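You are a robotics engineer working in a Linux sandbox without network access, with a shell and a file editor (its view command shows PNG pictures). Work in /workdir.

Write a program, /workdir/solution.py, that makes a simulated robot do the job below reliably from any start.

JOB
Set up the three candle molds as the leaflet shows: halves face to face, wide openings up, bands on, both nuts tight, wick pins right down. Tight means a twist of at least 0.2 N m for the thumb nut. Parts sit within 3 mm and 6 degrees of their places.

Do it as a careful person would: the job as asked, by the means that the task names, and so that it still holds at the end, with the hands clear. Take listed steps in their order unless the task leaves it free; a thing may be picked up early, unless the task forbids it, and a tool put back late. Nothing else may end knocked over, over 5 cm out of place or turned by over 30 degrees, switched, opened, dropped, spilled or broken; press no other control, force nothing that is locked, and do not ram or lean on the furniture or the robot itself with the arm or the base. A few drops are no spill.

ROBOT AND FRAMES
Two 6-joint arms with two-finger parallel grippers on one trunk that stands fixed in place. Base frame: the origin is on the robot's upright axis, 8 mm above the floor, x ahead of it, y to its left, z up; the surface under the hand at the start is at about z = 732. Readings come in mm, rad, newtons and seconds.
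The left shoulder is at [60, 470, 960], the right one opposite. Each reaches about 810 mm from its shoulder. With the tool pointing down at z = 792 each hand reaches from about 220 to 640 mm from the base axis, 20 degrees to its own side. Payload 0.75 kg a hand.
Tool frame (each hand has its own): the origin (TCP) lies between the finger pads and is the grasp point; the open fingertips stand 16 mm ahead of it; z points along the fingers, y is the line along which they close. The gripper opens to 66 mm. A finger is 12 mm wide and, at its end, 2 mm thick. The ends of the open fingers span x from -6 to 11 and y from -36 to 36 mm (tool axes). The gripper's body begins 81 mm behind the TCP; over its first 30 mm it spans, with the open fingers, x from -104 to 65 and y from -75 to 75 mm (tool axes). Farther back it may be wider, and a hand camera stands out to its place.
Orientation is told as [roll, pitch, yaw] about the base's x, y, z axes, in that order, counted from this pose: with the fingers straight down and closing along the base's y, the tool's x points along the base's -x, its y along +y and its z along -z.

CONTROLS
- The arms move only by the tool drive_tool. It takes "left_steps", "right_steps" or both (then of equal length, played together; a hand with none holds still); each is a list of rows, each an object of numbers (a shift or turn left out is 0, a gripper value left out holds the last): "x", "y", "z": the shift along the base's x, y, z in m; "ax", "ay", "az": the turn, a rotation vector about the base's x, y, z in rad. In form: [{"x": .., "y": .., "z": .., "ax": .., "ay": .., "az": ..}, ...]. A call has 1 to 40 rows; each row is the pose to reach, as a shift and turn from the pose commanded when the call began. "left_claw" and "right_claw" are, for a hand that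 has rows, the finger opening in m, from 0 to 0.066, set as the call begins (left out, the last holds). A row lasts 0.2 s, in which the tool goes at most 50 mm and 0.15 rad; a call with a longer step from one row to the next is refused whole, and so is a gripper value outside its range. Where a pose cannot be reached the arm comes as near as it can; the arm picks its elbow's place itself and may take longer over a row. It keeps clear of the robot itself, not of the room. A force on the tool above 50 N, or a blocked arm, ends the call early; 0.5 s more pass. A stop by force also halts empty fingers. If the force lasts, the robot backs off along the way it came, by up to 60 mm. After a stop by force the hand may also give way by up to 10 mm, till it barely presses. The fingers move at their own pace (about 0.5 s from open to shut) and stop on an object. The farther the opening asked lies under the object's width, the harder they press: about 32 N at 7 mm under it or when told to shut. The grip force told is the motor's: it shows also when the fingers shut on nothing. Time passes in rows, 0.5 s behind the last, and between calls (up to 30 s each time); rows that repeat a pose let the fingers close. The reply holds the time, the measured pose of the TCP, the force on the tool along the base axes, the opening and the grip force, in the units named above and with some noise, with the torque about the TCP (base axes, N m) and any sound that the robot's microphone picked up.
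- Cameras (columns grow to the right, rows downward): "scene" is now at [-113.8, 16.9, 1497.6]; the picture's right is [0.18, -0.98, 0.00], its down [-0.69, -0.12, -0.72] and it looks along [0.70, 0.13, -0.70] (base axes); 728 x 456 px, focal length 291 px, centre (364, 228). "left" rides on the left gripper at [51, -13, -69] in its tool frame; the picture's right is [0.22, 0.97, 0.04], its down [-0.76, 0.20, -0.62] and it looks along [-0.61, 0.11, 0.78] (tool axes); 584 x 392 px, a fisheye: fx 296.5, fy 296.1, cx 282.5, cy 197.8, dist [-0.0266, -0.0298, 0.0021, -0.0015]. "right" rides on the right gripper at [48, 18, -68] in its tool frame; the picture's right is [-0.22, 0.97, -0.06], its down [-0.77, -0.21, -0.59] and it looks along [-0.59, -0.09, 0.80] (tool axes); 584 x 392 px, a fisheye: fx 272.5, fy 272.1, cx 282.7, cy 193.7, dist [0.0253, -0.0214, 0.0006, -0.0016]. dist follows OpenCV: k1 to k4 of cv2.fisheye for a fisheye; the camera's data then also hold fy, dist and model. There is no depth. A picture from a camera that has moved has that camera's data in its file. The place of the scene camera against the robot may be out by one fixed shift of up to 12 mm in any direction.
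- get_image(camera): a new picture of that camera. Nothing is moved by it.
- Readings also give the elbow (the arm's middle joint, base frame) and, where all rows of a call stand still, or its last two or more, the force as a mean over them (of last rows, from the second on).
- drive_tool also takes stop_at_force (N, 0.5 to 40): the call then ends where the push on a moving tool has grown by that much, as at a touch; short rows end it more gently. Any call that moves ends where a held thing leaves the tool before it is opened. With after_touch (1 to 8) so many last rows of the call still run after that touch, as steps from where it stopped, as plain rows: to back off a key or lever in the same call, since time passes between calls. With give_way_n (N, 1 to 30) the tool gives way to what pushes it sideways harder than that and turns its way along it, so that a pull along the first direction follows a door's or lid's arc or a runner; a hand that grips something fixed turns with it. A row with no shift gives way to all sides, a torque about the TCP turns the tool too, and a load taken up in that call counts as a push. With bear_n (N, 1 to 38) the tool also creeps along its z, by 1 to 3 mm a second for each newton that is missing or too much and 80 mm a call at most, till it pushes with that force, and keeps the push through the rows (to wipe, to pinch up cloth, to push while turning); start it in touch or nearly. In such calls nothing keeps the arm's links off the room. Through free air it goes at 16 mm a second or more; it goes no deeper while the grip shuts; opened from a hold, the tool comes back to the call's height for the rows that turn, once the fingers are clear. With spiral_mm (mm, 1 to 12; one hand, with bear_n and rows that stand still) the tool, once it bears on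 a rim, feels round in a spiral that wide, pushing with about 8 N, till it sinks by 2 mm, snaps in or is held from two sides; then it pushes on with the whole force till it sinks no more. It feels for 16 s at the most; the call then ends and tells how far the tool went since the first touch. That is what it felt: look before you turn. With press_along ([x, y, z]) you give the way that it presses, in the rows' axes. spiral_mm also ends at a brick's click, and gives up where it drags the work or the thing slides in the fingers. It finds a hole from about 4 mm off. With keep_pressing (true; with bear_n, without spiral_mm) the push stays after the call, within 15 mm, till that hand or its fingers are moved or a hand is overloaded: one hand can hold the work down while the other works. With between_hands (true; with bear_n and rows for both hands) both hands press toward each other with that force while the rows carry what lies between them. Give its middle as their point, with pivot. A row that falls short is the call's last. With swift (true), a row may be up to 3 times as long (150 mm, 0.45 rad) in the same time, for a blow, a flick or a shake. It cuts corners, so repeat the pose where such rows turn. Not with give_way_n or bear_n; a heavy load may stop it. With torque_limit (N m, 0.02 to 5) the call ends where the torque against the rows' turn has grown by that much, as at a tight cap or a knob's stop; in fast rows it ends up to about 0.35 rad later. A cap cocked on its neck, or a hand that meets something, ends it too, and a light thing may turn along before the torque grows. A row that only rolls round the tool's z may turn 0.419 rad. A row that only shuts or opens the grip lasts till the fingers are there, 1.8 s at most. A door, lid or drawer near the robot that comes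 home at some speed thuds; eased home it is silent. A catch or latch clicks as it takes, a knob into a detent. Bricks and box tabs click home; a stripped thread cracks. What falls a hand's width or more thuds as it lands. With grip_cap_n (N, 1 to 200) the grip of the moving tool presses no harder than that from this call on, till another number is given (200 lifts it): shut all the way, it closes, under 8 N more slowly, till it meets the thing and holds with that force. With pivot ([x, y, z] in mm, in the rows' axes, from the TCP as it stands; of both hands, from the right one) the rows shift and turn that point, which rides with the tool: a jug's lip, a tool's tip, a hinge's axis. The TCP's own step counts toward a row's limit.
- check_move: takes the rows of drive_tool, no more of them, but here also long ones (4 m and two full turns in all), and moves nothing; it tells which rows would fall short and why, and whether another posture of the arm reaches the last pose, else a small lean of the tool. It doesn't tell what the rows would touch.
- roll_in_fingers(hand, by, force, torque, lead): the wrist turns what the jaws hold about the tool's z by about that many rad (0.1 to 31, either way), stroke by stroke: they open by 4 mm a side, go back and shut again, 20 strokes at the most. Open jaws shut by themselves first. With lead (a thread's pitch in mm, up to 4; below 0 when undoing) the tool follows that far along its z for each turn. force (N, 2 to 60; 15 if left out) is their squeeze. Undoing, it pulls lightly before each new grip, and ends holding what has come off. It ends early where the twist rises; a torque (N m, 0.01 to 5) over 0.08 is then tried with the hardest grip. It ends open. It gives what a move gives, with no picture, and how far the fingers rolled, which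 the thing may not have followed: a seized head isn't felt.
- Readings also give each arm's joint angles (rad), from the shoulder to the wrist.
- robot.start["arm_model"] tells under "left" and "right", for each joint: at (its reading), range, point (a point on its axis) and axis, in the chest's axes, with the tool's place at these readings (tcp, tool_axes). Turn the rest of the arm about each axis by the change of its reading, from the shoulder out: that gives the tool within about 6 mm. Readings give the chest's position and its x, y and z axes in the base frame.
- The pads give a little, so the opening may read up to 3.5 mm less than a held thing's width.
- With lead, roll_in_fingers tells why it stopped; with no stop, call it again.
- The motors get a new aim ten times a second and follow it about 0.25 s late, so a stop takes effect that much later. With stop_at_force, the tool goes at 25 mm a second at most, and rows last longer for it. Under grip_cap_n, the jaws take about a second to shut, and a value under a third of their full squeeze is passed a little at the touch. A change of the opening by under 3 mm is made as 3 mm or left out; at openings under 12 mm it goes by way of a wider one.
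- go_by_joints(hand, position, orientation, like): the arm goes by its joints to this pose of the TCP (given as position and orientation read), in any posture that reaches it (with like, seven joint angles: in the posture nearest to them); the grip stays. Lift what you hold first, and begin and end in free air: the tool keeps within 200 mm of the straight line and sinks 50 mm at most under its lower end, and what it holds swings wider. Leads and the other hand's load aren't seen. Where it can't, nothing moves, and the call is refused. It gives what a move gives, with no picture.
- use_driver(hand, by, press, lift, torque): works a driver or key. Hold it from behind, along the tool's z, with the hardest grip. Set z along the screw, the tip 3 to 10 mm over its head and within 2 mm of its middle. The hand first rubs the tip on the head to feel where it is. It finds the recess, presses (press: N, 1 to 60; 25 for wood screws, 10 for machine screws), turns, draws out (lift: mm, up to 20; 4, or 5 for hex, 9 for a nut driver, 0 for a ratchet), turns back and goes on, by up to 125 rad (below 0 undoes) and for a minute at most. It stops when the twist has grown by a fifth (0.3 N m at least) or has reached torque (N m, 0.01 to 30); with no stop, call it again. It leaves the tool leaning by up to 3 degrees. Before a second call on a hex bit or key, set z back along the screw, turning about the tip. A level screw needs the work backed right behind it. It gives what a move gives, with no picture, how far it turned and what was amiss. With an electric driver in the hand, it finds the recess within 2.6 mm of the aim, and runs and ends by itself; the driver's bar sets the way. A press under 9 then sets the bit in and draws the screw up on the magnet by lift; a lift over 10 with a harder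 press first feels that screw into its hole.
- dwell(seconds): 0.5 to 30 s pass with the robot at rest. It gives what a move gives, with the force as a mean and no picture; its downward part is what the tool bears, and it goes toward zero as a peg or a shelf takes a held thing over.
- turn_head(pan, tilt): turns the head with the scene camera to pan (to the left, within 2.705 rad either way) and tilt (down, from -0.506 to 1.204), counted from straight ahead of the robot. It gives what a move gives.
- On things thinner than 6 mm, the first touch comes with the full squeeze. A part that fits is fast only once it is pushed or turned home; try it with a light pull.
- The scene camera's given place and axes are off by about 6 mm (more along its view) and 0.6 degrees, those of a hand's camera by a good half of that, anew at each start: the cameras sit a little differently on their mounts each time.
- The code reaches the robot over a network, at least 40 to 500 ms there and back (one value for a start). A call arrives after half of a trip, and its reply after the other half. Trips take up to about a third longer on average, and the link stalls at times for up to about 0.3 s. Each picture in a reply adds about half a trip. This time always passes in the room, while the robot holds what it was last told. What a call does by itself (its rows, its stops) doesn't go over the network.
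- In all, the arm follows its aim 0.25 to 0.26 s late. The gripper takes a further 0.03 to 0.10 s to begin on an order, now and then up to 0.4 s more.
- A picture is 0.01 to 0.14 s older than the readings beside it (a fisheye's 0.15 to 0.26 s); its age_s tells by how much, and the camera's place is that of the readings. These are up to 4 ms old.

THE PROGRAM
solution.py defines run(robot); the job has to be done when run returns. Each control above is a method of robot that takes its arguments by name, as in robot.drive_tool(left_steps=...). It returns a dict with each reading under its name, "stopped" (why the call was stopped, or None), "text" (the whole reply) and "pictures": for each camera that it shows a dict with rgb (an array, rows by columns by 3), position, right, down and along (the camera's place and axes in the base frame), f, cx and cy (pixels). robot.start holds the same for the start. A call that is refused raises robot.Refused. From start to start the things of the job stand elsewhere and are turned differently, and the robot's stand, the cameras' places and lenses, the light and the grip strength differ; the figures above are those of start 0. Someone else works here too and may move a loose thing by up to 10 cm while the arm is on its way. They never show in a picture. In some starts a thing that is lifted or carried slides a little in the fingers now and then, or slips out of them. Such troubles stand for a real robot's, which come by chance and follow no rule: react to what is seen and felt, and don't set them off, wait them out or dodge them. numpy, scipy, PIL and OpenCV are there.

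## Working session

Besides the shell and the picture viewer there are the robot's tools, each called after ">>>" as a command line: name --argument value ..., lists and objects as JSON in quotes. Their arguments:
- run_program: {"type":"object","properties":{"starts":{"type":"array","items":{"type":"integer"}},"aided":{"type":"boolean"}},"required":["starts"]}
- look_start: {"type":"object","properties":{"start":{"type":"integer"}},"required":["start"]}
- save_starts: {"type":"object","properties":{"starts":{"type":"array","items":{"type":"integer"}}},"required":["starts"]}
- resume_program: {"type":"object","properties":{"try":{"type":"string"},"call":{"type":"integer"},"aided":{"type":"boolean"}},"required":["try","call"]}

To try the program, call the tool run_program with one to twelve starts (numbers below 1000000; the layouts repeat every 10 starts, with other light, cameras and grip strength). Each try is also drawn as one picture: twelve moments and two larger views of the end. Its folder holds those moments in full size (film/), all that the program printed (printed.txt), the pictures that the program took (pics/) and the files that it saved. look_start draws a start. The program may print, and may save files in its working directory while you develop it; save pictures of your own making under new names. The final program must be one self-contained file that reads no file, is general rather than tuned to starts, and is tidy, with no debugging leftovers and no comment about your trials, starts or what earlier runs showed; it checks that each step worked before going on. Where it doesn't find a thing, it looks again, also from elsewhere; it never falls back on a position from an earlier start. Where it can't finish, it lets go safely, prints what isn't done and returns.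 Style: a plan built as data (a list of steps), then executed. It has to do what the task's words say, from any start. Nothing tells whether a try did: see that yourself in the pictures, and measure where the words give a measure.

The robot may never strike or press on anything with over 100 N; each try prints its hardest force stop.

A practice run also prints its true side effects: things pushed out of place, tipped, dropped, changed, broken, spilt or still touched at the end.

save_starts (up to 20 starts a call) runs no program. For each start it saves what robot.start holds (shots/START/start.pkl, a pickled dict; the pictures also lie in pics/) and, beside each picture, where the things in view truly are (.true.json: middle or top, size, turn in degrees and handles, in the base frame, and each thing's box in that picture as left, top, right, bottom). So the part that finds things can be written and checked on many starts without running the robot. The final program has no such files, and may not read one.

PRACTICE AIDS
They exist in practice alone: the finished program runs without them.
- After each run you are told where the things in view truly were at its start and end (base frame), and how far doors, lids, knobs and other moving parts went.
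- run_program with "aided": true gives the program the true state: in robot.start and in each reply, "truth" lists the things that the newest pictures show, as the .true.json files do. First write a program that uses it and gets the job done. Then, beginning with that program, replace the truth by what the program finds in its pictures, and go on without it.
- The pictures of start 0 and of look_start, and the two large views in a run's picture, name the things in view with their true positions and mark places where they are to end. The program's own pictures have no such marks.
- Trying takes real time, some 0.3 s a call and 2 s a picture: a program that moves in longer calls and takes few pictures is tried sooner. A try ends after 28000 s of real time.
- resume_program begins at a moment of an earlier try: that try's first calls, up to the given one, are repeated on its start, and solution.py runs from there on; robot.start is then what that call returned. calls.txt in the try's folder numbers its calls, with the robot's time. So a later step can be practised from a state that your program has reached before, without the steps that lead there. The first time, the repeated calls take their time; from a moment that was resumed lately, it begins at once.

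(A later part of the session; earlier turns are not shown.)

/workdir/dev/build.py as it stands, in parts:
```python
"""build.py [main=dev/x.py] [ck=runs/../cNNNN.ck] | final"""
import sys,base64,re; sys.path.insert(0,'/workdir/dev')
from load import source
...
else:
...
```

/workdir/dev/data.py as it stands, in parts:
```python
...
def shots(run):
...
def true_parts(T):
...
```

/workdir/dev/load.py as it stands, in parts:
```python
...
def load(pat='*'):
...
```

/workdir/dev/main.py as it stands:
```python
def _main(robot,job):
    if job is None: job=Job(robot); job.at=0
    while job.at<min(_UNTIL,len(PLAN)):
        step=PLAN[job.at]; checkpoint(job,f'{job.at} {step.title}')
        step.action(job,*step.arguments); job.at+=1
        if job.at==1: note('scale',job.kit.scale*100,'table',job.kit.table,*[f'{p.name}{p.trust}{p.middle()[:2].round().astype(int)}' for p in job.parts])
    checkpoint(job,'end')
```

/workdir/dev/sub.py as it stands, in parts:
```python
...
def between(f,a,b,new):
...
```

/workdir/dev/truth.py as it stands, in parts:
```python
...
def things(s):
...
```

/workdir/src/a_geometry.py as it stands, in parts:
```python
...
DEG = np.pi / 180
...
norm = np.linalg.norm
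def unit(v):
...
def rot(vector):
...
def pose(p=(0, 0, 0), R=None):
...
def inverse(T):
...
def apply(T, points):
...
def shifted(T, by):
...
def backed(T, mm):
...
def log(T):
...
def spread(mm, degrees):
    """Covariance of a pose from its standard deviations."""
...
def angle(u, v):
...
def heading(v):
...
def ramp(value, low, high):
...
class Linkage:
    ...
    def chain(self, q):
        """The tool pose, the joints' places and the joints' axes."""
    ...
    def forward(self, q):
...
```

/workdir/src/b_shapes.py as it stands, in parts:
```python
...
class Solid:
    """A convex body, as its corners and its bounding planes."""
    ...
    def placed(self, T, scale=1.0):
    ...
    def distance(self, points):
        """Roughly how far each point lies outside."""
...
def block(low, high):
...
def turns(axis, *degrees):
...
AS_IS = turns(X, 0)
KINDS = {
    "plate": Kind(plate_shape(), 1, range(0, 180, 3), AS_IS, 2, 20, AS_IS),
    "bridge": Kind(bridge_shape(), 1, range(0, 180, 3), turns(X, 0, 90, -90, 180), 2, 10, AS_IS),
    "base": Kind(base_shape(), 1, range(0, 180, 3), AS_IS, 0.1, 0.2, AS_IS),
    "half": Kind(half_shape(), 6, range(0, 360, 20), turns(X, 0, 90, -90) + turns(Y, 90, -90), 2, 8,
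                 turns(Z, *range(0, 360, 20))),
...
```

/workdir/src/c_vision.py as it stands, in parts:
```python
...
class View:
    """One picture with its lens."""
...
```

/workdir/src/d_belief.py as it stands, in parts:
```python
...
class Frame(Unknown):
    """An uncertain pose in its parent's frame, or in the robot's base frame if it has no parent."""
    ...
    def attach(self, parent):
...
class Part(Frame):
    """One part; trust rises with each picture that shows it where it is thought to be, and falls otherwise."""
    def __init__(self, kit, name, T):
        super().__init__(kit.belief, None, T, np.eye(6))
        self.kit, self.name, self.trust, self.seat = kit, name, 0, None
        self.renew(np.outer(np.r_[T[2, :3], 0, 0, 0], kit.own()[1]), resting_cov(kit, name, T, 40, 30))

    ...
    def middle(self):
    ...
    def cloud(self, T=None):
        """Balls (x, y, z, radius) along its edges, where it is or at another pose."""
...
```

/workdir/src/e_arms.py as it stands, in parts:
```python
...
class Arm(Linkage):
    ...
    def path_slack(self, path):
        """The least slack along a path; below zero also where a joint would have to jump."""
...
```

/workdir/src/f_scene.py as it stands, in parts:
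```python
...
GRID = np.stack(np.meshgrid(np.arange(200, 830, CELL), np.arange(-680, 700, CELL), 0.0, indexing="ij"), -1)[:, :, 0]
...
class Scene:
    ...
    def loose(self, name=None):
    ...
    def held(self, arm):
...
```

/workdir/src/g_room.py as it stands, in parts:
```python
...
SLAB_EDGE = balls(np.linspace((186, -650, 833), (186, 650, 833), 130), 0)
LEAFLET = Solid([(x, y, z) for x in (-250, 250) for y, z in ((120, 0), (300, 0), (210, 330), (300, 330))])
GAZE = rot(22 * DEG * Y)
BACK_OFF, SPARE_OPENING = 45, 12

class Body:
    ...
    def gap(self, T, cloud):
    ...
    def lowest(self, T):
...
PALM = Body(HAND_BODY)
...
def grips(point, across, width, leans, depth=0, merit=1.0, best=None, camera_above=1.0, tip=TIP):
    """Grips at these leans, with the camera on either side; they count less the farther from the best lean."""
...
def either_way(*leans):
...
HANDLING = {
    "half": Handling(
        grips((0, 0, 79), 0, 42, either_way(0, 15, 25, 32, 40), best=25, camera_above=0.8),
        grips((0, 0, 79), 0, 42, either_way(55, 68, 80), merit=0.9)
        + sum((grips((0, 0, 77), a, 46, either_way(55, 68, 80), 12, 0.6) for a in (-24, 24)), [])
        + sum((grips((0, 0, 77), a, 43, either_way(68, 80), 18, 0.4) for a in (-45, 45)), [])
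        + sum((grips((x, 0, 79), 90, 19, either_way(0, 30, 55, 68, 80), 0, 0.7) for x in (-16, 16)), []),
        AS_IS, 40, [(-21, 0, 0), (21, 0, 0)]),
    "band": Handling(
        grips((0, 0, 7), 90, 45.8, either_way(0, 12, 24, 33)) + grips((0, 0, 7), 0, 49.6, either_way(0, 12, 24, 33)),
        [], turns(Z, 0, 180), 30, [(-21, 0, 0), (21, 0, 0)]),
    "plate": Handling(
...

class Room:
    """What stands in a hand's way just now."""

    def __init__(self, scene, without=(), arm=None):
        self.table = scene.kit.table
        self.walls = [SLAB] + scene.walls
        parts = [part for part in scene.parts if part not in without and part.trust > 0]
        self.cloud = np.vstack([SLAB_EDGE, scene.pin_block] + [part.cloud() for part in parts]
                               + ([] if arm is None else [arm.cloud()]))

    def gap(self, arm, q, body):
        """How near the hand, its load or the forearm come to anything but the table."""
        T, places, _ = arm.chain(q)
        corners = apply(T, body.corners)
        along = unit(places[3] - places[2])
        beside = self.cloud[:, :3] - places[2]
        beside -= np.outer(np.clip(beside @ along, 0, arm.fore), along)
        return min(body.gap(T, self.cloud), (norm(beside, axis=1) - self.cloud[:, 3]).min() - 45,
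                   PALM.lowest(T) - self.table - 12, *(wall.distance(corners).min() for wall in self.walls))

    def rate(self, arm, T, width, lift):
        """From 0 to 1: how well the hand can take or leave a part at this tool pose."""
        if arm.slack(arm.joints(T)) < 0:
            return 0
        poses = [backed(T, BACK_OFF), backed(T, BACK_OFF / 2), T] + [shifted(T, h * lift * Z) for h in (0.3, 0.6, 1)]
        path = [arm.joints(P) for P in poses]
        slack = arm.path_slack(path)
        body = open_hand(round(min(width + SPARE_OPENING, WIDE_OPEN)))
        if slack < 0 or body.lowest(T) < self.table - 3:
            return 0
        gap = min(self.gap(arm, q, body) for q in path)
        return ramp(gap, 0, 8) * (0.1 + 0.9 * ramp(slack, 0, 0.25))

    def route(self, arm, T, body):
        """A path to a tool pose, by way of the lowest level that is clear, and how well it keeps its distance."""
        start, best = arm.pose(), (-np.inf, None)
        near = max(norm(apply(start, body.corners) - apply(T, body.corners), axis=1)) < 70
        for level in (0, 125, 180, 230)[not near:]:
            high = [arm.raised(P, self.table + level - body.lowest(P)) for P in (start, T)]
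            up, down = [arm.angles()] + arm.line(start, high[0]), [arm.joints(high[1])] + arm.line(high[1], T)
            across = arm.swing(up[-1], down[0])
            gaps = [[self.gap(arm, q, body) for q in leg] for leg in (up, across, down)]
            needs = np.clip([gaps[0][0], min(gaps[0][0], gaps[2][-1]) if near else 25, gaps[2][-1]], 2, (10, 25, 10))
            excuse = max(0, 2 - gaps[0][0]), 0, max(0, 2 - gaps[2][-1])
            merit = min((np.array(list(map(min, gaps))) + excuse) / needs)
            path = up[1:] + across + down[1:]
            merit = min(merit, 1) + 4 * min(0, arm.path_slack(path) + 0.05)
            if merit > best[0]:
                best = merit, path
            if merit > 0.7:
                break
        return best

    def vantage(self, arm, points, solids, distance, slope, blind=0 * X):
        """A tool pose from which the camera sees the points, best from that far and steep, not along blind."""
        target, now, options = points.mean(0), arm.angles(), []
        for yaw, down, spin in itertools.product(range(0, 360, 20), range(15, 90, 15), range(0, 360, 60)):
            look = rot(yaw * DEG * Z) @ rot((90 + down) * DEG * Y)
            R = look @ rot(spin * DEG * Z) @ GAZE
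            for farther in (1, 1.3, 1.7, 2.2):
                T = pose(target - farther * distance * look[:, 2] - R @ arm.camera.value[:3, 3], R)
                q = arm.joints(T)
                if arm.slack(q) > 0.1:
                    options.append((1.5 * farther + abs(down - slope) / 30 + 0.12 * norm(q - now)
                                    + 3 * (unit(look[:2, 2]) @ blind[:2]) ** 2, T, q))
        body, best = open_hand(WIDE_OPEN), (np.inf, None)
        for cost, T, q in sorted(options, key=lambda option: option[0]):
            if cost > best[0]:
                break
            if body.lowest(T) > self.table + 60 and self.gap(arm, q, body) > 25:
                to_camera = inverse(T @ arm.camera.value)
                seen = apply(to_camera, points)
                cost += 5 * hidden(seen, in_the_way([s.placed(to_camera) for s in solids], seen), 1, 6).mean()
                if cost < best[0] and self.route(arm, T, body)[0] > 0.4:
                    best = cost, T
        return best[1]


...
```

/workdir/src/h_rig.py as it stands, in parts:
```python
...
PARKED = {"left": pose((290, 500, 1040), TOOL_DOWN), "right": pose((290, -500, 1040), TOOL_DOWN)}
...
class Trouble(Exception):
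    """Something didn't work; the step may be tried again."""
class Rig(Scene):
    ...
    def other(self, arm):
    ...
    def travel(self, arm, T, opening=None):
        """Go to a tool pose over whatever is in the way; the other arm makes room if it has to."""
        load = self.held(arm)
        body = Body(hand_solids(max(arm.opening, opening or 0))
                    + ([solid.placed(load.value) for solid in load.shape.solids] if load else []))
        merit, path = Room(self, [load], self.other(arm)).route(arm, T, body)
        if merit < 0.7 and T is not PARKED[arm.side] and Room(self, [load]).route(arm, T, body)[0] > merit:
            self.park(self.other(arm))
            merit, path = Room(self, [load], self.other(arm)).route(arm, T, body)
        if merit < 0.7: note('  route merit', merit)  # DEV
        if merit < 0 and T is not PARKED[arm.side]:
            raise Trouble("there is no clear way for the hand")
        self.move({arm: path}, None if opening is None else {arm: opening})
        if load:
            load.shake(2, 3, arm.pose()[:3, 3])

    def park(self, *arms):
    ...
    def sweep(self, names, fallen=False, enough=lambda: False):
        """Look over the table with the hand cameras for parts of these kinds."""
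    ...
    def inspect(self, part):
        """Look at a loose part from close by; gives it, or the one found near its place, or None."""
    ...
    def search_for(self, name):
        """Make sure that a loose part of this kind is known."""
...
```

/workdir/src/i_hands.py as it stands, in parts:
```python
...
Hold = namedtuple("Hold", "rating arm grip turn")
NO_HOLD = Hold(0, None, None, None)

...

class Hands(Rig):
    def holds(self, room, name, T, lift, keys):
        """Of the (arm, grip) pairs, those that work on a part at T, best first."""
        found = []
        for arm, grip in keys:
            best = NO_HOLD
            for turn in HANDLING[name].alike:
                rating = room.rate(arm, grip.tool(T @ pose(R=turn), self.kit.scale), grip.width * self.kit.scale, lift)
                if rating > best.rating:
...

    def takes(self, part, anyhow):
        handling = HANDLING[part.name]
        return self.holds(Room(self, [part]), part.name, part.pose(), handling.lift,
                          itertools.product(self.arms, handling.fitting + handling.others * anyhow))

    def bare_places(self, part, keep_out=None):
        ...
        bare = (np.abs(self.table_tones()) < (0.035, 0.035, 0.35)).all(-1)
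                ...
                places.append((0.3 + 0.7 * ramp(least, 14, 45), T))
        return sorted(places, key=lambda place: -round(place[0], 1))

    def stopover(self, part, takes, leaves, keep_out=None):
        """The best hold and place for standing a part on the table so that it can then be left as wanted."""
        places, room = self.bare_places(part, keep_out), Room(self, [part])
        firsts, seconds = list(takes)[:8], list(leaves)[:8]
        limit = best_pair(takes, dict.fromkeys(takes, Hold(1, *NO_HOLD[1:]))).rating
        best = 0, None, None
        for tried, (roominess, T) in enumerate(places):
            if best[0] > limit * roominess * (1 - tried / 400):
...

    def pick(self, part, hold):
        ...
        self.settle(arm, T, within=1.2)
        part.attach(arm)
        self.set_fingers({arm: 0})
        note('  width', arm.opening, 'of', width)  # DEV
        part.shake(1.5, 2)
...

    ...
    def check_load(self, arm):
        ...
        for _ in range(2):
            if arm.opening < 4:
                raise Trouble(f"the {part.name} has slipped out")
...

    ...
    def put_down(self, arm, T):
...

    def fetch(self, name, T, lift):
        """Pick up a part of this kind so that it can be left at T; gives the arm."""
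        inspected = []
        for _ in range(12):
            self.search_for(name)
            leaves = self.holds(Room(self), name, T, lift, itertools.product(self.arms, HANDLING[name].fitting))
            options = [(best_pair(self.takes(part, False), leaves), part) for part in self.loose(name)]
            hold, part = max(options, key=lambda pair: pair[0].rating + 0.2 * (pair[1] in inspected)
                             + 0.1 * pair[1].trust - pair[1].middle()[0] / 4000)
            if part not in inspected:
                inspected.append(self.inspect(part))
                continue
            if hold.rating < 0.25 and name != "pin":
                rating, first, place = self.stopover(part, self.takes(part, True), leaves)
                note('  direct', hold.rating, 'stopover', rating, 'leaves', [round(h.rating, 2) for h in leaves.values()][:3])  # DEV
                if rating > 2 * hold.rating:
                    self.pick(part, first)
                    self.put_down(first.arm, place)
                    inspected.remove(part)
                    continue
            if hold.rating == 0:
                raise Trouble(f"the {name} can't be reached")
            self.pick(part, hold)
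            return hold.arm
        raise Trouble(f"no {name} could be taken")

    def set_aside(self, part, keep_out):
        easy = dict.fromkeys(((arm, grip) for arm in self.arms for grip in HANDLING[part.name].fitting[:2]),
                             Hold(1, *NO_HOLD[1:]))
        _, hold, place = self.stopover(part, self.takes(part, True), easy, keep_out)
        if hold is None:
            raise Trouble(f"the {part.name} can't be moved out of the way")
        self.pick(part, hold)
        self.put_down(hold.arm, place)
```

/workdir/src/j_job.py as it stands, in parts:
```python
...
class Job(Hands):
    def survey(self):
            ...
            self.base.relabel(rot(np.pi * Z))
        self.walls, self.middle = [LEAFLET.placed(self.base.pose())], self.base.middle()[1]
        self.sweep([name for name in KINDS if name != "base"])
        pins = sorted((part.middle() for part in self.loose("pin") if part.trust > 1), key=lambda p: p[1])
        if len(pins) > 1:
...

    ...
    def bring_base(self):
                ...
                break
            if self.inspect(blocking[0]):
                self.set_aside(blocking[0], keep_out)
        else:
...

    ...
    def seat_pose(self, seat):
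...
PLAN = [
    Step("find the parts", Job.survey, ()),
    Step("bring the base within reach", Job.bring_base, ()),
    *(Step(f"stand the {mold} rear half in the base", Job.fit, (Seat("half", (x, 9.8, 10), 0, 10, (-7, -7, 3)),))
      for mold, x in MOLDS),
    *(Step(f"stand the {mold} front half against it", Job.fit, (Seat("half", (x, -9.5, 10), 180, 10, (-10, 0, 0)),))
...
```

```bash
cd /workdir && cat > dev/t_plan.py <<'E'
"""Planner only: perfect arms and knowledge."""
import sys,time,pickle,collections,traceback; sys.path.insert(0,'dev')
from load import *; m=load(); from sol import *
from data import *; from truth import things
np.set_printoptions(precision=1,suppress=True,linewidth=220,legacy='1.25')
V='-v' in sys.argv; lines=[]
def note(*a):
    s=' '.join(f'{x:.2f}' if isinstance(x,float) else str(x) for x in a); lines.append(s)
    if V and not s.startswith(('  sink','  settled','  home','  rel','  carry','  width','  rests','  doubt')): print(s)
m.note=note; m.overlay=m.checkpoint=lambda *a:0
NUTS=[[(435,-160),(312,-270)],[(418,-108),(368,-142)],[(486,-304),(286,-240)],[(481,-257),(400,-303)],[(530,-218),(402,-32)],[(440,-184),(308,-156)],[(520,340),(462,-176)],[(500,-148),(348,-58)],[(588,-214),(494,-248)],[(392,-248),(325,-154)]]
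class G:
    score=share=1; extent=500
    def good(s): return True
    def merit(s): return 1
class Mock(Job):
    rows=calls=pics=0
    def call(s,*a,**k): return {'text':'twist','stopped':None}
    def play(s,c,*a,**k): s.calls+=1; s.rows+=max(map(len,c.values()))
    def move(s,paths,openings=None,gain=0):
        s.calls+=1; s.rows+=max(map(len,paths.values()))+1
        for a,p in paths.items(): a.reading=p[-1]
        for a,o in (openings or {}).items(): a.opening=min(o,66)
    def set_fingers(s,o,**k):
        s.calls+=1; s.rows+=4
        for a,w in o.items(): a.opening=min(w,66) or s.w
    def pick(s,p,h): s.w=h.grip.width*s.kit.scale; super().pick(p,h); s.w=8
    def look(s,arm,focus=None):
        s.pics+=1; s.belief.cov*=0.02; return None,collections.defaultdict(G,{p:G() for p in s.parts})
    def try_turns(s,*a): return G()
    def overview(s): s.park(*s.arms); s.pics+=1; return s.view
    def table_tones(s):
        t=super().table_tones(); t[(t[...,0]<.05)&(t[...,0]>-1)&(GRID[...,0]<620)]=0; return t
for st in [int(a) for a in sys.argv[1:] if a!='-v']:
    L=pickle.load(open(f'runs/005_start{st%10}/log.pkl','rb')); S,_=shots(f'005_start{st%10}'); sc,parts=true_parts(things(st%10))
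    class R: start=L[0][2]
    j=Mock(R); j.w=8; z=[P for k,P,_ in parts if k=='base'][0][2,3]; j.kit.value[:2]=sc,z; rng=np.random.default_rng(st); lines.clear()
    parts=[p for p in parts if p[0]!='nut']+[('nut',pose((*n,z)),0) for n in NUTS[st%10]]
    for k,P,_ in parts:
        p=Part(j.kit,k,P); p.trust=3; j.parts.append(p)
    if st>=10:
        for p in j.parts:
            if p.name in('half','band','nut','bridge'):
                for _ in range(50):
                    T=shifted(p.value,np.r_[rng.uniform(-70,70,2),0])@pose(R=rot(rng.uniform(-1,1)*(.3 if p.name=='bridge' else 3.2)*Z))
                    d=cKDTree(np.vstack([q.cloud()[:,:2] for q in j.parts if q is not p])).query(p.cloud(T)[:,:2])[0].min()
                    if d>(30 if p.name!='half' else 15) and 255<T[0,3]<max(p.value[0,3],500)+1: p.value=T; break
    j.view=View([p for c,p,r in S if c=='scene'][1]); j.head=Frame(j.belief,None,j.view.given,spread(9,.6))
    j.sweep=lambda *a,**k:0; j.picture=lambda c:None; m.find_mount=lambda s,g:g
    t=time.time(); out=[]
    for i,step in enumerate(PLAN):
        note('==',step.title); n=len(lines)
        try: step.action(j,*step.arguments)
        except Trouble as e: out.append(f'FAIL[{step.title}: {e}]'); break
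        out.append('+'.join(l.split('] ')[1][0].upper()+l.split('rating ')[1][:4].lstrip('0') for l in lines[n:] if l.startswith('pick'))+'!'*sum('route merit' in l for l in lines[n:]))
    print(st,len(j.parts),f'cpu {time.time()-t:.0f} sim {j.rows*.2+j.calls*.8:.0f} pics {j.pics}',*out,flush=True)
E
python3 dev/t_plan.py -v 0 2>&1 | tail -70
```

```text
== find the parts
== bring the base within reach
  stud grip left 1.00 [-0.  -0.7 -0.7]
  stud grip right 0.88 [ 0.4  0.2 -0.9]
== stand the left rear half in the base
pick half [488.  536.  775.2] left rating 0.93 lean 40.00 width 40.32 camera below
== stand the middle rear half in the base
pick half [429.  338.  775.2] left rating 1.00 lean 25.00 width 40.32 camera below
== stand the right rear half in the base
  direct 0 stopover 0.22 leaves [1.0, 0.86, 1.0]
pick half [416.  403.  775.2] left rating 0.25 lean 40.00 width 40.32 camera above
put down half [536.   0. 732.]
pick half [534.6  -0.2 771.2] right rating 0.84 lean 40.00 width 40.32 camera below
== stand the left front half against it
pick half [490.  269.  775.2] left rating 0.80 lean 32.00 width 40.32 camera below
== stand the middle front half against it
pick half [728.  394.  775.2] left rating 0.81 lean 32.00 width 40.32 camera below
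== stand the right front half against it
  direct 0 stopover 0 leaves [0.83, 0.83, 0.9]
0 17 cpu 12 sim 338 pics 43   L.93 L1.00 L.25+R.84 L.80 L.81 FAIL[stand the right front half against it: the half can't be reached]
```

```bash
cd /workdir && cat >> dev/t_plan.py <<'E'
if V:
    def show(H): return [(h.arm.side[0],round(h.rating,2),int(angle(h.grip.R[:,2],-Z)/DEG+.5),int(heading(h.grip.R[:,2])/DEG),'ab'[int(h.grip.R[2,0]<=0)]) for h in H.values()]
    seat=step.arguments[0]; n=seat.name
    print('leaves',show(j.holds(Room(j),n,j.base.pose()@j.seat_pose(seat),seat.entry+12,itertools.product(j.arms,HANDLING[n].fitting))))
    for p in j.loose(n): print(p.middle(),heading(p.pose()[:3,0])/DEG,show(j.takes(p,True)))
E
python3 dev/t_plan.py -v 0 2>&1 | tail -2
```

```text
leaves [('r', 0.82, 32, -90, 'b'), ('l', 0.82, 32, -90, 'b'), ('r', 0.9, 32, -90, 'a'), ('l', 0.9, 32, -90, 'a'), ('l', 0.81, 25, -90, 'a'), ('r', 0.81, 25, -90, 'a'), ('r', 0.47, 25, -90, 'b'), ('l', 0.47, 25, -90, 'b'), ('l', 0.32, 15, -90, 'a'), ('r', 0.32, 15, -90, 'a'), ('l', 0.21, 40, -90, 'b'), ('r', 0.21, 40, -90, 'b'), ('r', 0.11, 40, 90, 'a')]
[728.  307.  775.2] -81.0 []
```

```bash
cd /workdir && python3 - <<'E'
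import sys; sys.path.insert(0,'/workdir/dev'); from sub import *
between('g','LEAFLET =','GAZE','')
sub('j','''        self.walls, self.middle = [LEAFLET.placed(self.base.pose())], self.base.middle()[1]
        self.sweep([name for name in KINDS if name != "base"])
''','''        self.middle = self.base.middle()[1]
        self.find_leaflet()
        self.sweep([name for name in KINDS if name != "base"])
        self.find_pin_block()

    def find_leaflet(self):
        """The leaflet is the white card that leans back behind the base."""
        behind = apply(inverse(self.base.pose()), GRID)[..., 1] > 55
        white = GRID[ndimage.binary_opening((self.table_tones()[..., 2] > 0.25) & behind, iterations=2)]
        if len(white) > 100:
            R = max(turns(Z, *range(-20, 21)), key=lambda R: (white @ R[:, 0] < (white @ R[:, 0]).min() + 14).sum())
            x, y, _ = (white @ R).T
            ends = y[x < x.min() + 30].min() - 8, y[x < x.min() + 30].max() + 8
            corners = [(x.min() + back, end, self.kit.table + z) for end in ends
                       for back, z in ((-6, 0), (150, 0), (75, 330), (150, 330))]
            self.walls = [Solid(corners @ R.T)]
            note('leaflet', self.walls[0].corners[[0, 4], :2])  # DEV

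    def find_pin_block(self):
''')
sub('dev/t_plan.py',"(GRID[...,0]<620)]=0","(GRID[...,0]<600)]=0")
sub('dev/t_plan.py',"f'cpu {","lines[1],f'cpu {")
E
(python3 dev/t_plan.py 0 1 2 3 4 > /tmp/a.txt 2>&1 &) ; python3 dev/t_plan.py 5 6 7 8 9 > /tmp/b.txt 2>&1; sleep 20; cat /tmp/a.txt /tmp/b.txt
```

```text
0 17 leaflet [[ 732.1 -100.3]
 [ 775.8  315.4]] cpu 21 sim 641 pics 83   L.93 L1.00 L.35+R.60 L.80 L.81 L.90+L.80 R.77 R.93 R.82 L.95 L1.00
1 17 leaflet [[ 731.7 -132.2]
 [ 777.   299.3]] cpu 26 sim 766 pics 90   L.93 L1.00! L1.00+L.93+R.51 L.86 L.94 L.62 R.79! R.94 R.88+R.85 L1.00 L1.00
2 17 leaflet [[ 676.6 -305.2]
 [ 660.9  143.1]] cpu 19 sim 692 pics 89  L1.00+L1.00 L.91 L1.00 L.10 L.74 L.77 L.46+L.93 R.81 R.94 R.81 L.95 R1.00!
3 17 leaflet [[ 724.7 -222.1]
 [ 757.7  250.4]] cpu 16 sim 781 pics 98  L1.00 L.91 L1.00 L.93+R.93 L.31+L.93 L.59+L1.00 L.50+L.93 R.82 R.88 R.82 L.77 L1.00
4 17 leaflet [[626.   62.8]
 [604.6 470.2]] cpu 30 sim 697 pics 88  L1.00 L.93 L1.00 L.68+R.87 L.73 L.93! L.59+L.93 R.80 R.88! R.19 L1.00 L1.00
5 17 leaflet [[ 686.3 -102.7]
 [ 709.   329.8]] cpu 18 sim 802 pics 95  L1.00+R1.00 L.93 L1.00! L1.00+R.93 L.76 L.90 L.90+L.76 R.67 R.85 R.25 L.95 L1.00
6 23 leaflet [[ 700.9 -148.7]
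 [ 753.   275.9]] cpu 51 sim 720 pics 87  L1.00 L.93 L1.00 R1.00+R.93 L.92 L.61 L.92! L.84 R1.00 R.84! L1.00 L1.00
7 17 leaflet [[724.3 -63. ]
 [738.9 353. ]] cpu 34 sim 702 pics 88  L.95+R1.00 L.96 L1.00 L.93+R.96 L.96 L.95 L.58 R.81 R.81 R.32 L1.00! L1.00
8 17 leaflet [[ 769.6 -129.6]
 [ 744.4  350.8]] cpu 29 sim 532 pics 66   L.93 L1.00 L.27+R.93 L.92 L.93 L.84+L.92 R.78 R.94 FAIL[slide the right band on: the band can't be reached]
9 17 leaflet [[ 742.  -207.5]
 [ 749.2  208.6]] cpu 24 sim 716 pics 94  L.95+R1.00 L.93 L.95 L.04 L.27 L.08+L.99 L.32+L.93 R.76 R1.00 R.50 L.86 L1.00
```

```bash
cd /workdir && python3 - <<'E'
import sys; sys.path.insert(0,'/workdir/dev'); from sub import *
sub('dev/t_plan.py',"        p=Part(j.kit,k,P);","        if any(q.name==k and norm(q.value[:3,3]-P[:3,3])<10 for q in j.parts): continue\n        p=Part(j.kit,k,P);")
E
python3 dev/t_plan.py -v 8 2>&1 | tail -8; python3 dev/t_plan.py -v 1 2>&1 | grep -B2 -A1 'route merit'
```

```text
== slide the middle band on
pick band [ 575.  -164.   761.2] right rating 0.94 lean 12.00 width 51.25 camera above
== slide the right band on
  direct 0 stopover 0 leaves [0.84, 0.84, 0.81]
8 17 leaflet [[ 769.6 -129.6]
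 [ 744.4  350.8]] cpu 27 sim 532 pics 66   L.93 L1.00 L.27+R.93 L.92 L.93 L.84+L.92 R.78 R.94 FAIL[slide the right band on: the band can't be reached]
leaves [('r', 0.84, 0, 0, 'b'), ('r', 0.84, 0, 0, 'b'), ('l', 0.81, 0, 0, 'b'), ('l', 0.81, 0, 0, 'b'), ('r', 0.83, 12, 180, 'b'), ('r', 0.83, 12, 0, 'b'), ('r', 0.83, 12, 180, 'a'), ('r', 0.83, 12, 0, 'a'), ('l', 0.83, 12, 180, 'a'), ('l', 0.83, 12, 0, 'a'), ('l', 0.83, 12, 180, 'b'), ('l', 0.83, 12, 0, 'b'), ('r', 0.77, 24, 0, 'a'), ('r', 0.77, 24, 180, 'a'), ('l', 0.77, 24, 0, 'a'), ('l', 0.77, 24, 180, 'a'), ('l', 0.77, 24, 0, 'b'), ('l', 0.77, 24, 180, 'b'), ('r', 0.77, 24, 0, 'b'), ('r', 0.77, 24, 180, 'b'), ('l', 0.77, 33, 0, 'b'), ('l', 0.77, 33, 0, 'a'), ('r', 0.77, 33, 180, 'a'), ('r', 0.77, 33, 0, 'a'), ('l', 0.77, 33, 180, 'b'), ('l', 0.77, 33, 180, 'a'), ('r', 0.73, 33, 180, 'b'), ('r', 0.73, 33, 0, 'b'), ('l', 0.33, 33, 90, 'a'), ('l', 0.33, 33, -90, 'a'), ('r', 0.33, 33, -90, 'a'), ('r', 0.33, 33, 90, 'a')]
[ 610.  -258.   761.2] 95.0 []
pick half [421.  347.  775.1] left rating 0.93 lean 40.00 width 42.14 camera below
== stand the middle rear half in the base
  route merit -2.37
pick half [440.  438.  775.1] left rating 1.00 lean 25.00 width 42.14 camera below
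--
pick half [722.  479.  775.1] left rating 0.62 lean 32.00 width 42.14 camera below
== slide the left band on
  route merit -2.16
pick band [ 504. -142.  745.] right rating 0.79 lean 12.00 width 45.95 camera above
```

```bash
cd /workdir && python3 - <<'E'
import sys; sys.path.insert(0,'/workdir/dev'); from sub import *
between('g','''            gaps = [[self.gap''','''            if merit > best[0]''','''            path = up + across + down[1:]
            gaps = np.array([self.gap(arm, q, body) for q in path])
            gone = np.clip(np.arange(len(path)) + 1 - len(up), 0, len(across))
            needs = np.minimum(min(gaps[0], 10) + 6 * gone, min(gaps[-1], 10) + 6 * (len(across) - gone)).clip(max=25)
            merit = 1 + min(0, ((gaps - needs) / needs.clip(5)).min()) + 4 * min(0, arm.path_slack(path) + 0.05)
            self.why = gaps, needs, arm.path_slack(path), len(up), len(across)  # DEV
''')
sub('g','best = merit, path\n','best = merit, path[1:]\n')
sub('g','''        [], turns(Z, 0, 180), 30, [(-21, 0, 0), (21, 0, 0)]),''','''        sum((grips((x, y, 6), 90 * (x == 0), 3, either_way(0, 20, 35), merit=0.5)
             for x, y in ((-23.3, 0), (23.3, 0), (0, -21.4), (0, 21.4))), []),
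        turns(Z, 0, 180), 30, [(-21, 0, 0), (21, 0, 0)]),''')
sub('h',"        if merit < 0.7: note('  route merit', merit)  # DEV","        if merit < 0.7: r = Room(self, [load], self.other(arm)); r.route(arm, T, body); note('  route merit', merit, arm.side, arm.pose()[:3, 3], T[:3, 3], self.other(arm).pose()[:3, 3], *r.why)  # DEV")
sub('i','            if arm.opening < 4:','            if arm.opening < part.width / 2 - 2:')
sub('i','''        part.attach(arm)
''','''        part.attach(arm)
        part.width = width
''')
sub('d','self.kit, self.name, self.trust, self.seat = kit, name, 0, None','self.kit, self.name, self.trust, self.seat, self.width = kit, name, 0, None, None')
between('i','    def fetch(','    def set_aside','''    def fetch(self, name, T, lift):
        """Pick up a part of this kind so that it can be left at T; gives the arm."""
        inspected = []
        for _ in range(12):
            self.search_for(name)
            leaves = self.holds(Room(self), name, T, lift, itertools.product(self.arms, HANDLING[name].fitting))
            takes = {part: self.takes(part) for part in self.loose(name)}
            part = max(takes, key=lambda part: min(best_pair(takes[part], leaves).rating, 0.7) + 0.1 * part.trust
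                       + 0.3 * best_pair(takes[part]).rating + 0.2 * (part in inspected))
            if part not in inspected:
                inspected.append(self.inspect(part))
                continue
            hold = best_pair(takes[part], leaves)
            if hold.rating < 0.3 and name != "pin":
                rating, first, place = self.stopover(part, takes[part], leaves)
                note('  direct', hold.rating, 'stopover', rating, 'leaves', [round(h.rating, 2) for h in leaves.values()][:3])  # DEV
                if rating > max(1.5 * hold.rating, 0.001):
                    self.pick(part, first)
                    self.put_down(first.arm, place)
                    inspected.remove(part)
                    continue
            if hold.rating > 0.02:
                self.pick(part, hold)
                return hold.arm
            self.make_room(part)
        raise Trouble(f"no {name} could be taken")

    def make_room(self, part):
        """Move the nearest neighbour of a part that the fingers can't get at."""
        gaps = {other: cKDTree(other.cloud()[:, :2]).query(part.middle()[:2])[0] for other in self.loose()
                if other is not part and other.name not in ("base", "pin")}
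        neighbour = min(gaps, key=gaps.get, default=None)
        if neighbour is None or gaps[neighbour] > 130:
            raise Trouble(f"the {part.name} can't be reached")
        self.set_aside(neighbour, block((-120, -120, -99), (120, 120, 99)).placed(pose(part.middle())))

''')
between('i','    def set_aside',None,'''    def set_aside(self, part, keep_out):
        if not self.inspect(part):
            return
        from_above = dict.fromkeys(itertools.product(self.arms, HANDLING[part.name].fitting[:2]), ANY_HOLD)
        _, hold, place = self.stopover(part, self.takes(part), from_above, keep_out)
        if hold is None:
            raise Trouble(f"the {part.name} can't be moved out of the way")
        self.pick(part, hold)
        self.put_down(hold.arm, place)
''')
sub('j','''            if self.inspect(blocking[0]):
                self.set_aside(blocking[0], keep_out)''','''            self.set_aside(blocking[0], keep_out)''')
between('i','NO_HOLD =','class Hands','''NO_HOLD, ANY_HOLD = Hold(0, None, None, None), Hold(1, None, None, None)


def best_pair(takes, leaves=None):
    """The hold that does best both for taking and for leaving a part."""
    leaves = dict.fromkeys(takes, ANY_HOLD) if leaves is None else leaves
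    return max((hold._replace(rating=hold.rating * leaves[key].rating * hold.grip.merit)
                for key, hold in takes.items() if key in leaves), key=lambda hold: hold.rating, default=NO_HOLD)


''')
sub('i','def takes(self, part, anyhow)','def takes(self, part)')
sub('i',' * anyhow','')
sub('i','best_pair(takes, dict.fromkeys(takes, Hold(1, *NO_HOLD[1:])))','best_pair(takes)')
sub('dev/t_plan.py','j.takes(p,True)','j.takes(p)')
sub('dev/t_plan.py',"lines[1],f'cpu {","f'cpu {")
E
python3 dev/t_plan.py -v 1 2>&1 | grep -A1 'route merit' & python3 dev/t_plan.py 8 9; wait
```

```text
8 17 cpu 37 sim 654 pics 83   L.93 L1.00 L.12 L.76 L.93 L.84+L.92 R.78 R.94 R.45+R.84 L.95 R.65!
  route merit -1.19 right [ 277.1  250.4 1057.8] [ 290. -500. 1040.] [313.1 100.3 864.5] [-74.5 -74.5 -54.4 -39.8 -44.7 -59.2 -55.4 -36.7 -19.5  -1.4  31.7  40.   40.   40.   40.   40.   40.   40.   40.   40.   40.   40.   40.   40.   40.   40.   40.   40.   40. ] [-74.5 -74.5 -68.5 -62.5 -56.5 -50.5 -44.5 -38.5 -32.5 -26.5 -20.5 -14.5  -8.5  -2.5   3.5   9.5  15.5  21.5  25.   25.   25.   25.   25.   25.   25.   22.   16.   10.   10. ] 0.11 2 26
pick half [440.  438.  775.1] left rating 1.00 lean 25.00 width 42.14 camera below
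9 17 cpu 26 sim 756 pics 99  L.95+R1.00 L.93 L.95 L.04 L.45+L.93 L.32+L.99 L.08+L.93 R.76 R1.00 R.50 L.86 L1.00
```

```bash
cd /workdir && python3 - <<'E'
import sys; sys.path.insert(0,'/workdir/dev'); from sub import *
between('h','''        merit, path = Room(self, [load], self.other(arm)).route''','''        self.move({arm: path}''','''        other, parking = self.other(arm), T is PARKED[arm.side]
        if not parking and not self.held(other):
            crowd = Room(self, self.parts, other, False)
            if min(crowd.gap(arm, q, body) for q in Room(self, [load]).route(arm, T, body)[1]) < 35:
                self.park(other)
        room = Room(self, [load], other)
        merit, path = room.route(arm, T, body)
        if merit < 0.7: note('  route merit', merit, arm.side, arm.pose()[:3, 3], T[:3, 3], other.pose()[:3, 3], *room.why)  # DEV
        if merit < 0 and not parking:
            raise Trouble("there is no clear way for the hand")
''')
sub('h','''            crowd = Room(self, self.parts, other, False)
            if min(crowd.gap(arm, q, body) for q in Room(self, [load]).route(arm, T, body)[1]) < 35:''','''            cloud = other.cloud()
            if min(arm_gap(arm, q, body, cloud) for q in Room(self, [load]).route(arm, T, body)[1]) < 35:''')
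between('g','    def gap(self, arm, q, body)','    def rate','''    def gap(self, arm, q, body):
        T = arm.forward(q)
        return min(arm_gap(arm, q, body, self.cloud), PALM.lowest(T) - self.table - 12,
                   *(wall.distance(apply(T, body.corners)).min() for wall in self.walls))

''')
sub('g','class Room:','''def arm_gap(arm, q, body, cloud):
    """How near the hand, its load or the forearm come to the balls of a cloud."""
    T, places, _ = arm.chain(q)
    along = unit(places[3] - places[2])
    beside = cloud[:, :3] - places[2]
    beside -= np.outer(np.clip(beside @ along, 0, arm.fore), along)
    return min(body.gap(T, cloud), (norm(beside, axis=1) - cloud[:, 3]).min() - 45)


class Room:''')
sub('g','min(gaps[-1], 10) + 6','gaps[-1].clip(1, 10) + 6')
sub('g','''                                    + 3 * (unit''','''                                    + norm(backed(T, arm.hand)[:3, 3] - arm.shoulder) / 300
                                    + 3 * (unit''')
E
python3 dev/t_plan.py -v 9 2>&1 | grep -A8 'right rear' & python3 dev/t_plan.py -v 8 | grep -A2 'right rear\|route'; wait
```

```text
== stand the right rear half in the base
  direct 0.12 stopover 0.01 leaves [0.97, 1.0, 1.0]
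pick half [401. 373. 792.] left rating 0.12 lean 40.00 width 43.40 camera above
== stand the right rear half in the base
  direct 0.04 stopover 0.02 leaves [1.0, 0.89, 1.0]
pick half [438. 277. 788.] left rating 0.04 lean 40.00 width 41.58 camera above
== stand the left front half against it
  direct 0.27 stopover 0.42 leaves [1.0, 0.97, 0.85]
pick half [669.  67. 788.] left rating 0.45 lean 80.00 width 41.58 camera below
put down half [488. 512. 743.]
pick half [487.8 510.5 783.5] left rating 0.93 lean 40.00 width 41.58 camera below
== stand the middle front half against it
```

```bash
cd /workdir && python3 - <<'E'
import sys; sys.path.insert(0,'/workdir/dev'); from sub import *
between('g','''        grips((0, 0, 79), 0, 42, either_way(0, 15''','''        AS_IS, 40''','''        grips((0, 0, 81), 0, 42, either_way(0, 15, 25, 32, 40), best=25, camera_above=0.8)
        + sum((grips((x, 0, 79), 90, 19, either_way(0, 15, 30), 0, 0.6) for x in (-16, 16)), []),
        grips((0, 0, 79), 0, 42, either_way(55, 68, 80), merit=0.9)
        + sum((grips((0, 0, 77), a, 46, either_way(55, 68, 80), 12, 0.6) for a in (-24, 24)), [])
        + sum((grips((0, 0, 77), a, 43, either_way(68, 80), 18, 0.4) for a in (-45, 45)), [])
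        + sum((grips((x, 0, 79), 90, 19, either_way(45, 55, 68, 80), 0, 0.7) for x in (-16, 16)), []),
''')
sub('g','BACK_OFF, SPARE_OPENING = 45, 12','BACK_OFF, SPARE_OPENING = 45, 10')
sub('i','''        firsts, seconds = list(takes)[:8], list(leaves)[:8]
''','''        firsts, seconds = ([key for arm in self.arms for key in [key for key in holds if key[0] is arm][:8]]
                           for holds in (takes, leaves))
''')
sub('i','''        for tried, (roominess, T) in enumerate(places):''','''        reach = [max(min(norm((arm.shoulder - T[:3, 3])[:2]) for arm, _ in keys) for keys in (firsts, seconds or firsts))
                 for _, T in places * bool(firsts)]
        places = sorted(((roominess * (1 - ramp(far, 500, 750)), T) for (roominess, T), far in zip(places, reach)),
                        key=lambda place: -round(place[0], 1))
        for tried, (roominess, T) in enumerate(places):''')
sub('i','return sorted(places, key=lambda place: -round(place[0], 1))','return places')
E
(python3 dev/t_plan.py 0 1 2 3 4 > /tmp/a.txt 2>&1 &) ; python3 dev/t_plan.py 5 6 7 8 9 > /tmp/b.txt 2>&1; sleep 20; cat /tmp/a.txt /tmp/b.txt; python3 dev/build.py until=8
```

```text
0 17 cpu 24 sim 658 pics 78   L.93! L1.00 L.60 L.70 L.74 L.92+L.84 R.65 R1.00 R.60 L.95 L1.00
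1 17 cpu 30 sim 703 pics 78   L.93 L1.00 L.60 L.90 L.96 L.73 R.67 R.94 R.88+R.72 L1.00 L1.00
2 17 cpu 28 sim 742 pics 88  L1.00+L1.00 L.96 L1.00 L.60 L.76 L.65 L.70+L.92 R.69 R.94 R.69 L.95 R1.00
3 17 cpu 29 sim 803 pics 93  L1.00 L.95 L1.00 L.60 L.70+L.92 L.65+L1.00 L.40+L.92 R.70 R.70 R.34 L.77 L1.00!
4 17 cpu 32 sim 744 pics 88  L1.00 L.93! L1.00 L.60 L.91 L.85 L.70+L.91 R.69 R.88 R.36+R.74 L1.00 L1.00
5 17 cpu 34 sim 817 pics 93  L1.00+R1.00 L.93! L1.00 L.60 L.80 L.86 L.90+L.80 R.56 R.83 R.72+R.69 L.94 L1.00!
6 16 cpu 12 sim 402 pics 44  L1.00 L.94 L1.00 R.60 L.91! L.62 FAIL[stand the right front half against it: the half can't be reached]
7 17 cpu 25 sim 725 pics 83  L.95+R1.00 L.96 L1.00 L.60 L.96 L.87 L.59 R.69 R.69 R.35 L1.00 L1.00
8 17 cpu 32 sim 725 pics 83   L.96 L1.00 L.60 L.78 L.84 L.85+L.96 R.66 R.94 R.45+R.72 L.95 R.65
9 17 cpu 28 sim 834 pics 98  L.95+R1.00 L.93! L.95 L.60 L.45+L.90 L.63+L.98 L.08+L.90 R.64 R1.00 R.42 L.85 L1.00
1935 lines 93217 bytes
```

>>> run_program --starts '[0,3]'

```text
start 0: the program ran to its end; ended at 746 s after 284 calls; force stops 0; side effects: none; picture: runs/011_start0/film.png
truly, at the start (base frame, mm): mold base middle [582.0, 75.0, 803.0], turned -92.0 degrees; mold half middle [728.0, 307.0, 775.0], turned -81.0 degrees; mold half middle [488.0, 536.0, 775.0], turned 11.0 degrees; mold half middle [490.0, 269.0, 775.0], turned -49.0 degrees; mold half middle [728.0, 394.0, 775.0], turned -105.0 degrees; mold half middle [416.0, 403.0, 775.0], turned -94.0 degrees; mold half middle [429.0, 338.0, 775.0], turned -24.0 degrees; mold band middle [528.0, -135.0, 747.0], turned 62.0 degrees; wick pin middle [608.0, -167.0, 806.0], turned -91.0 degrees; mold band middle [529.0, -225.0, 747.0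], turned -69.0 degrees; wick pin middle [631.0, -218.0, 806.0], turned -80.0 degrees; mold band middle [500.0, -392.0, 739.0], turned 105.0 degrees; wick pin middle [640.0, -274.0, 806.0], turned -100.0 degrees; pouring plate middle [440.0, 36.0, 757.0], turned 85.0 degrees; pin bridge middle [372.0, 61.0, 752.0], turned 84.0 degrees; thumb nut middle [424.0, -155.0, 739.0], turned 19.0 degrees
truly, at the end (base frame, mm): mold base middle [262.0, 17.0, 803.0], turned -89.0 degrees; mold half middle [253.0, -65.0, 783.0], turned 91.0 degrees; mold half middle [274.0, -65.0, 783.0], turned -89.0 degrees; mold half middle [273.0, 17.0, 783.0], turned -89.0 degrees; mold half middle [252.0, 16.0, 783.0], turned 91.0 degrees; mold half middle [250.0, 98.0, 783.0], turned 91.0 degrees; mold half middle [271.0, 99.0, 783.0], turned -89.0 degrees; mold band middle [528.0, -135.0, 747.0], turned 62.0 degrees; wick pin middle [608.0, -167.0, 806.0], turned -91.0 degrees; mold band middle [529.0, -225.0, 747.0], turned -69.0 degrees; wick pin middle [631.0, -218.0, 806.0], turned -80.0 degrees; mold band middle [500.0, -392.0, 739.0], turned 105.0 degrees; wick pin middle [640.0, -274.0, 806.0], turned -100.0 degrees; pouring plate middle [440.0, 36.0, 757.0], turned 85.0 degrees; pin bridge middle [372.0, 61.0, 752.0], turned 84.0 degrees; thumb nut middle [424.0, -155.0, 739.0], turned 19.0 degrees

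start 3: the program ran to its end; ended at 685 s after 297 calls; force stops 0; side effects: none; picture: runs/011_start3/film.png
truly, at the start (base frame, mm): mold base middle [568.0, 20.0, 815.0], turned -86.0 degrees; mold half middle [741.0, 288.0, 786.0], turned 16.0 degrees; mold half middle [677.0, 63.0, 786.0], turned 120.0 degrees; mold half middle [460.0, 380.0, 786.0], turned 176.0 degrees; mold half middle [712.0, 343.0, 786.0], turned -170.0 degrees; mold half middle [575.0, 493.0, 786.0], turned 16.0 degrees; mold half middle [430.0, 272.0, 786.0], turned -22.0 degrees; mold band middle [517.0, -232.0, 755.0], turned 42.0 degrees; wick pin middle [590.0, -243.0, 818.0], turned -83.0 degrees; mold band middle [515.0, -309.0, 755.0], turned -159.0 degrees; wick pin middle [598.0, -304.0, 818.0], turned -83.0 degrees; mold band middle [487.0, -425.0, 753.0], turned -168.0 degrees; wick pin middle [606.0, -364.0, 818.0], turned -83.0 degrees; pouring plate middle [490.0, -15.0, 765.0], turned -82.0 degrees; pin bridge middle [327.0, 113.0, 753.0], turned 80.0 degrees; thumb nut middle [481.0, -257.0, 755.0], turned 123.0 degrees
truly, at the end (base frame, mm): mold base middle [263.0, 13.0, 815.0], turned -90.0 degrees; mold half middle [252.0, 13.0, 794.0], turned 90.0 degrees; mold half middle [252.0, -74.0, 794.0], turned 90.0 degrees; mold half middle [274.0, -74.0, 794.0], turned -90.0 degrees; mold half middle [253.0, 99.0, 794.0], turned 89.0 degrees; mold half middle [275.0, 13.0, 794.0], turned -90.0 degrees; mold half middle [275.0, 99.0, 794.0], turned -90.0 degrees; mold band middle [517.0, -232.0, 755.0], turned 42.0 degrees; wick pin middle [590.0, -243.0, 818.0], turned -83.0 degrees; mold band middle [515.0, -309.0, 755.0], turned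 -159.0 degrees; wick pin middle [598.0, -304.0, 818.0], turned -83.0 degrees; mold band middle [487.0, -425.0, 753.0], turned -168.0 degrees; wick pin middle [606.0, -364.0, 818.0], turned -83.0 degrees; pouring plate middle [490.0, -15.0, 765.0], turned -82.0 degrees; pin bridge middle [372.0, 413.0, 753.0], turned -131.0 degrees; thumb nut middle [481.0, -257.0, 755.0], turned 123.0 degrees
```

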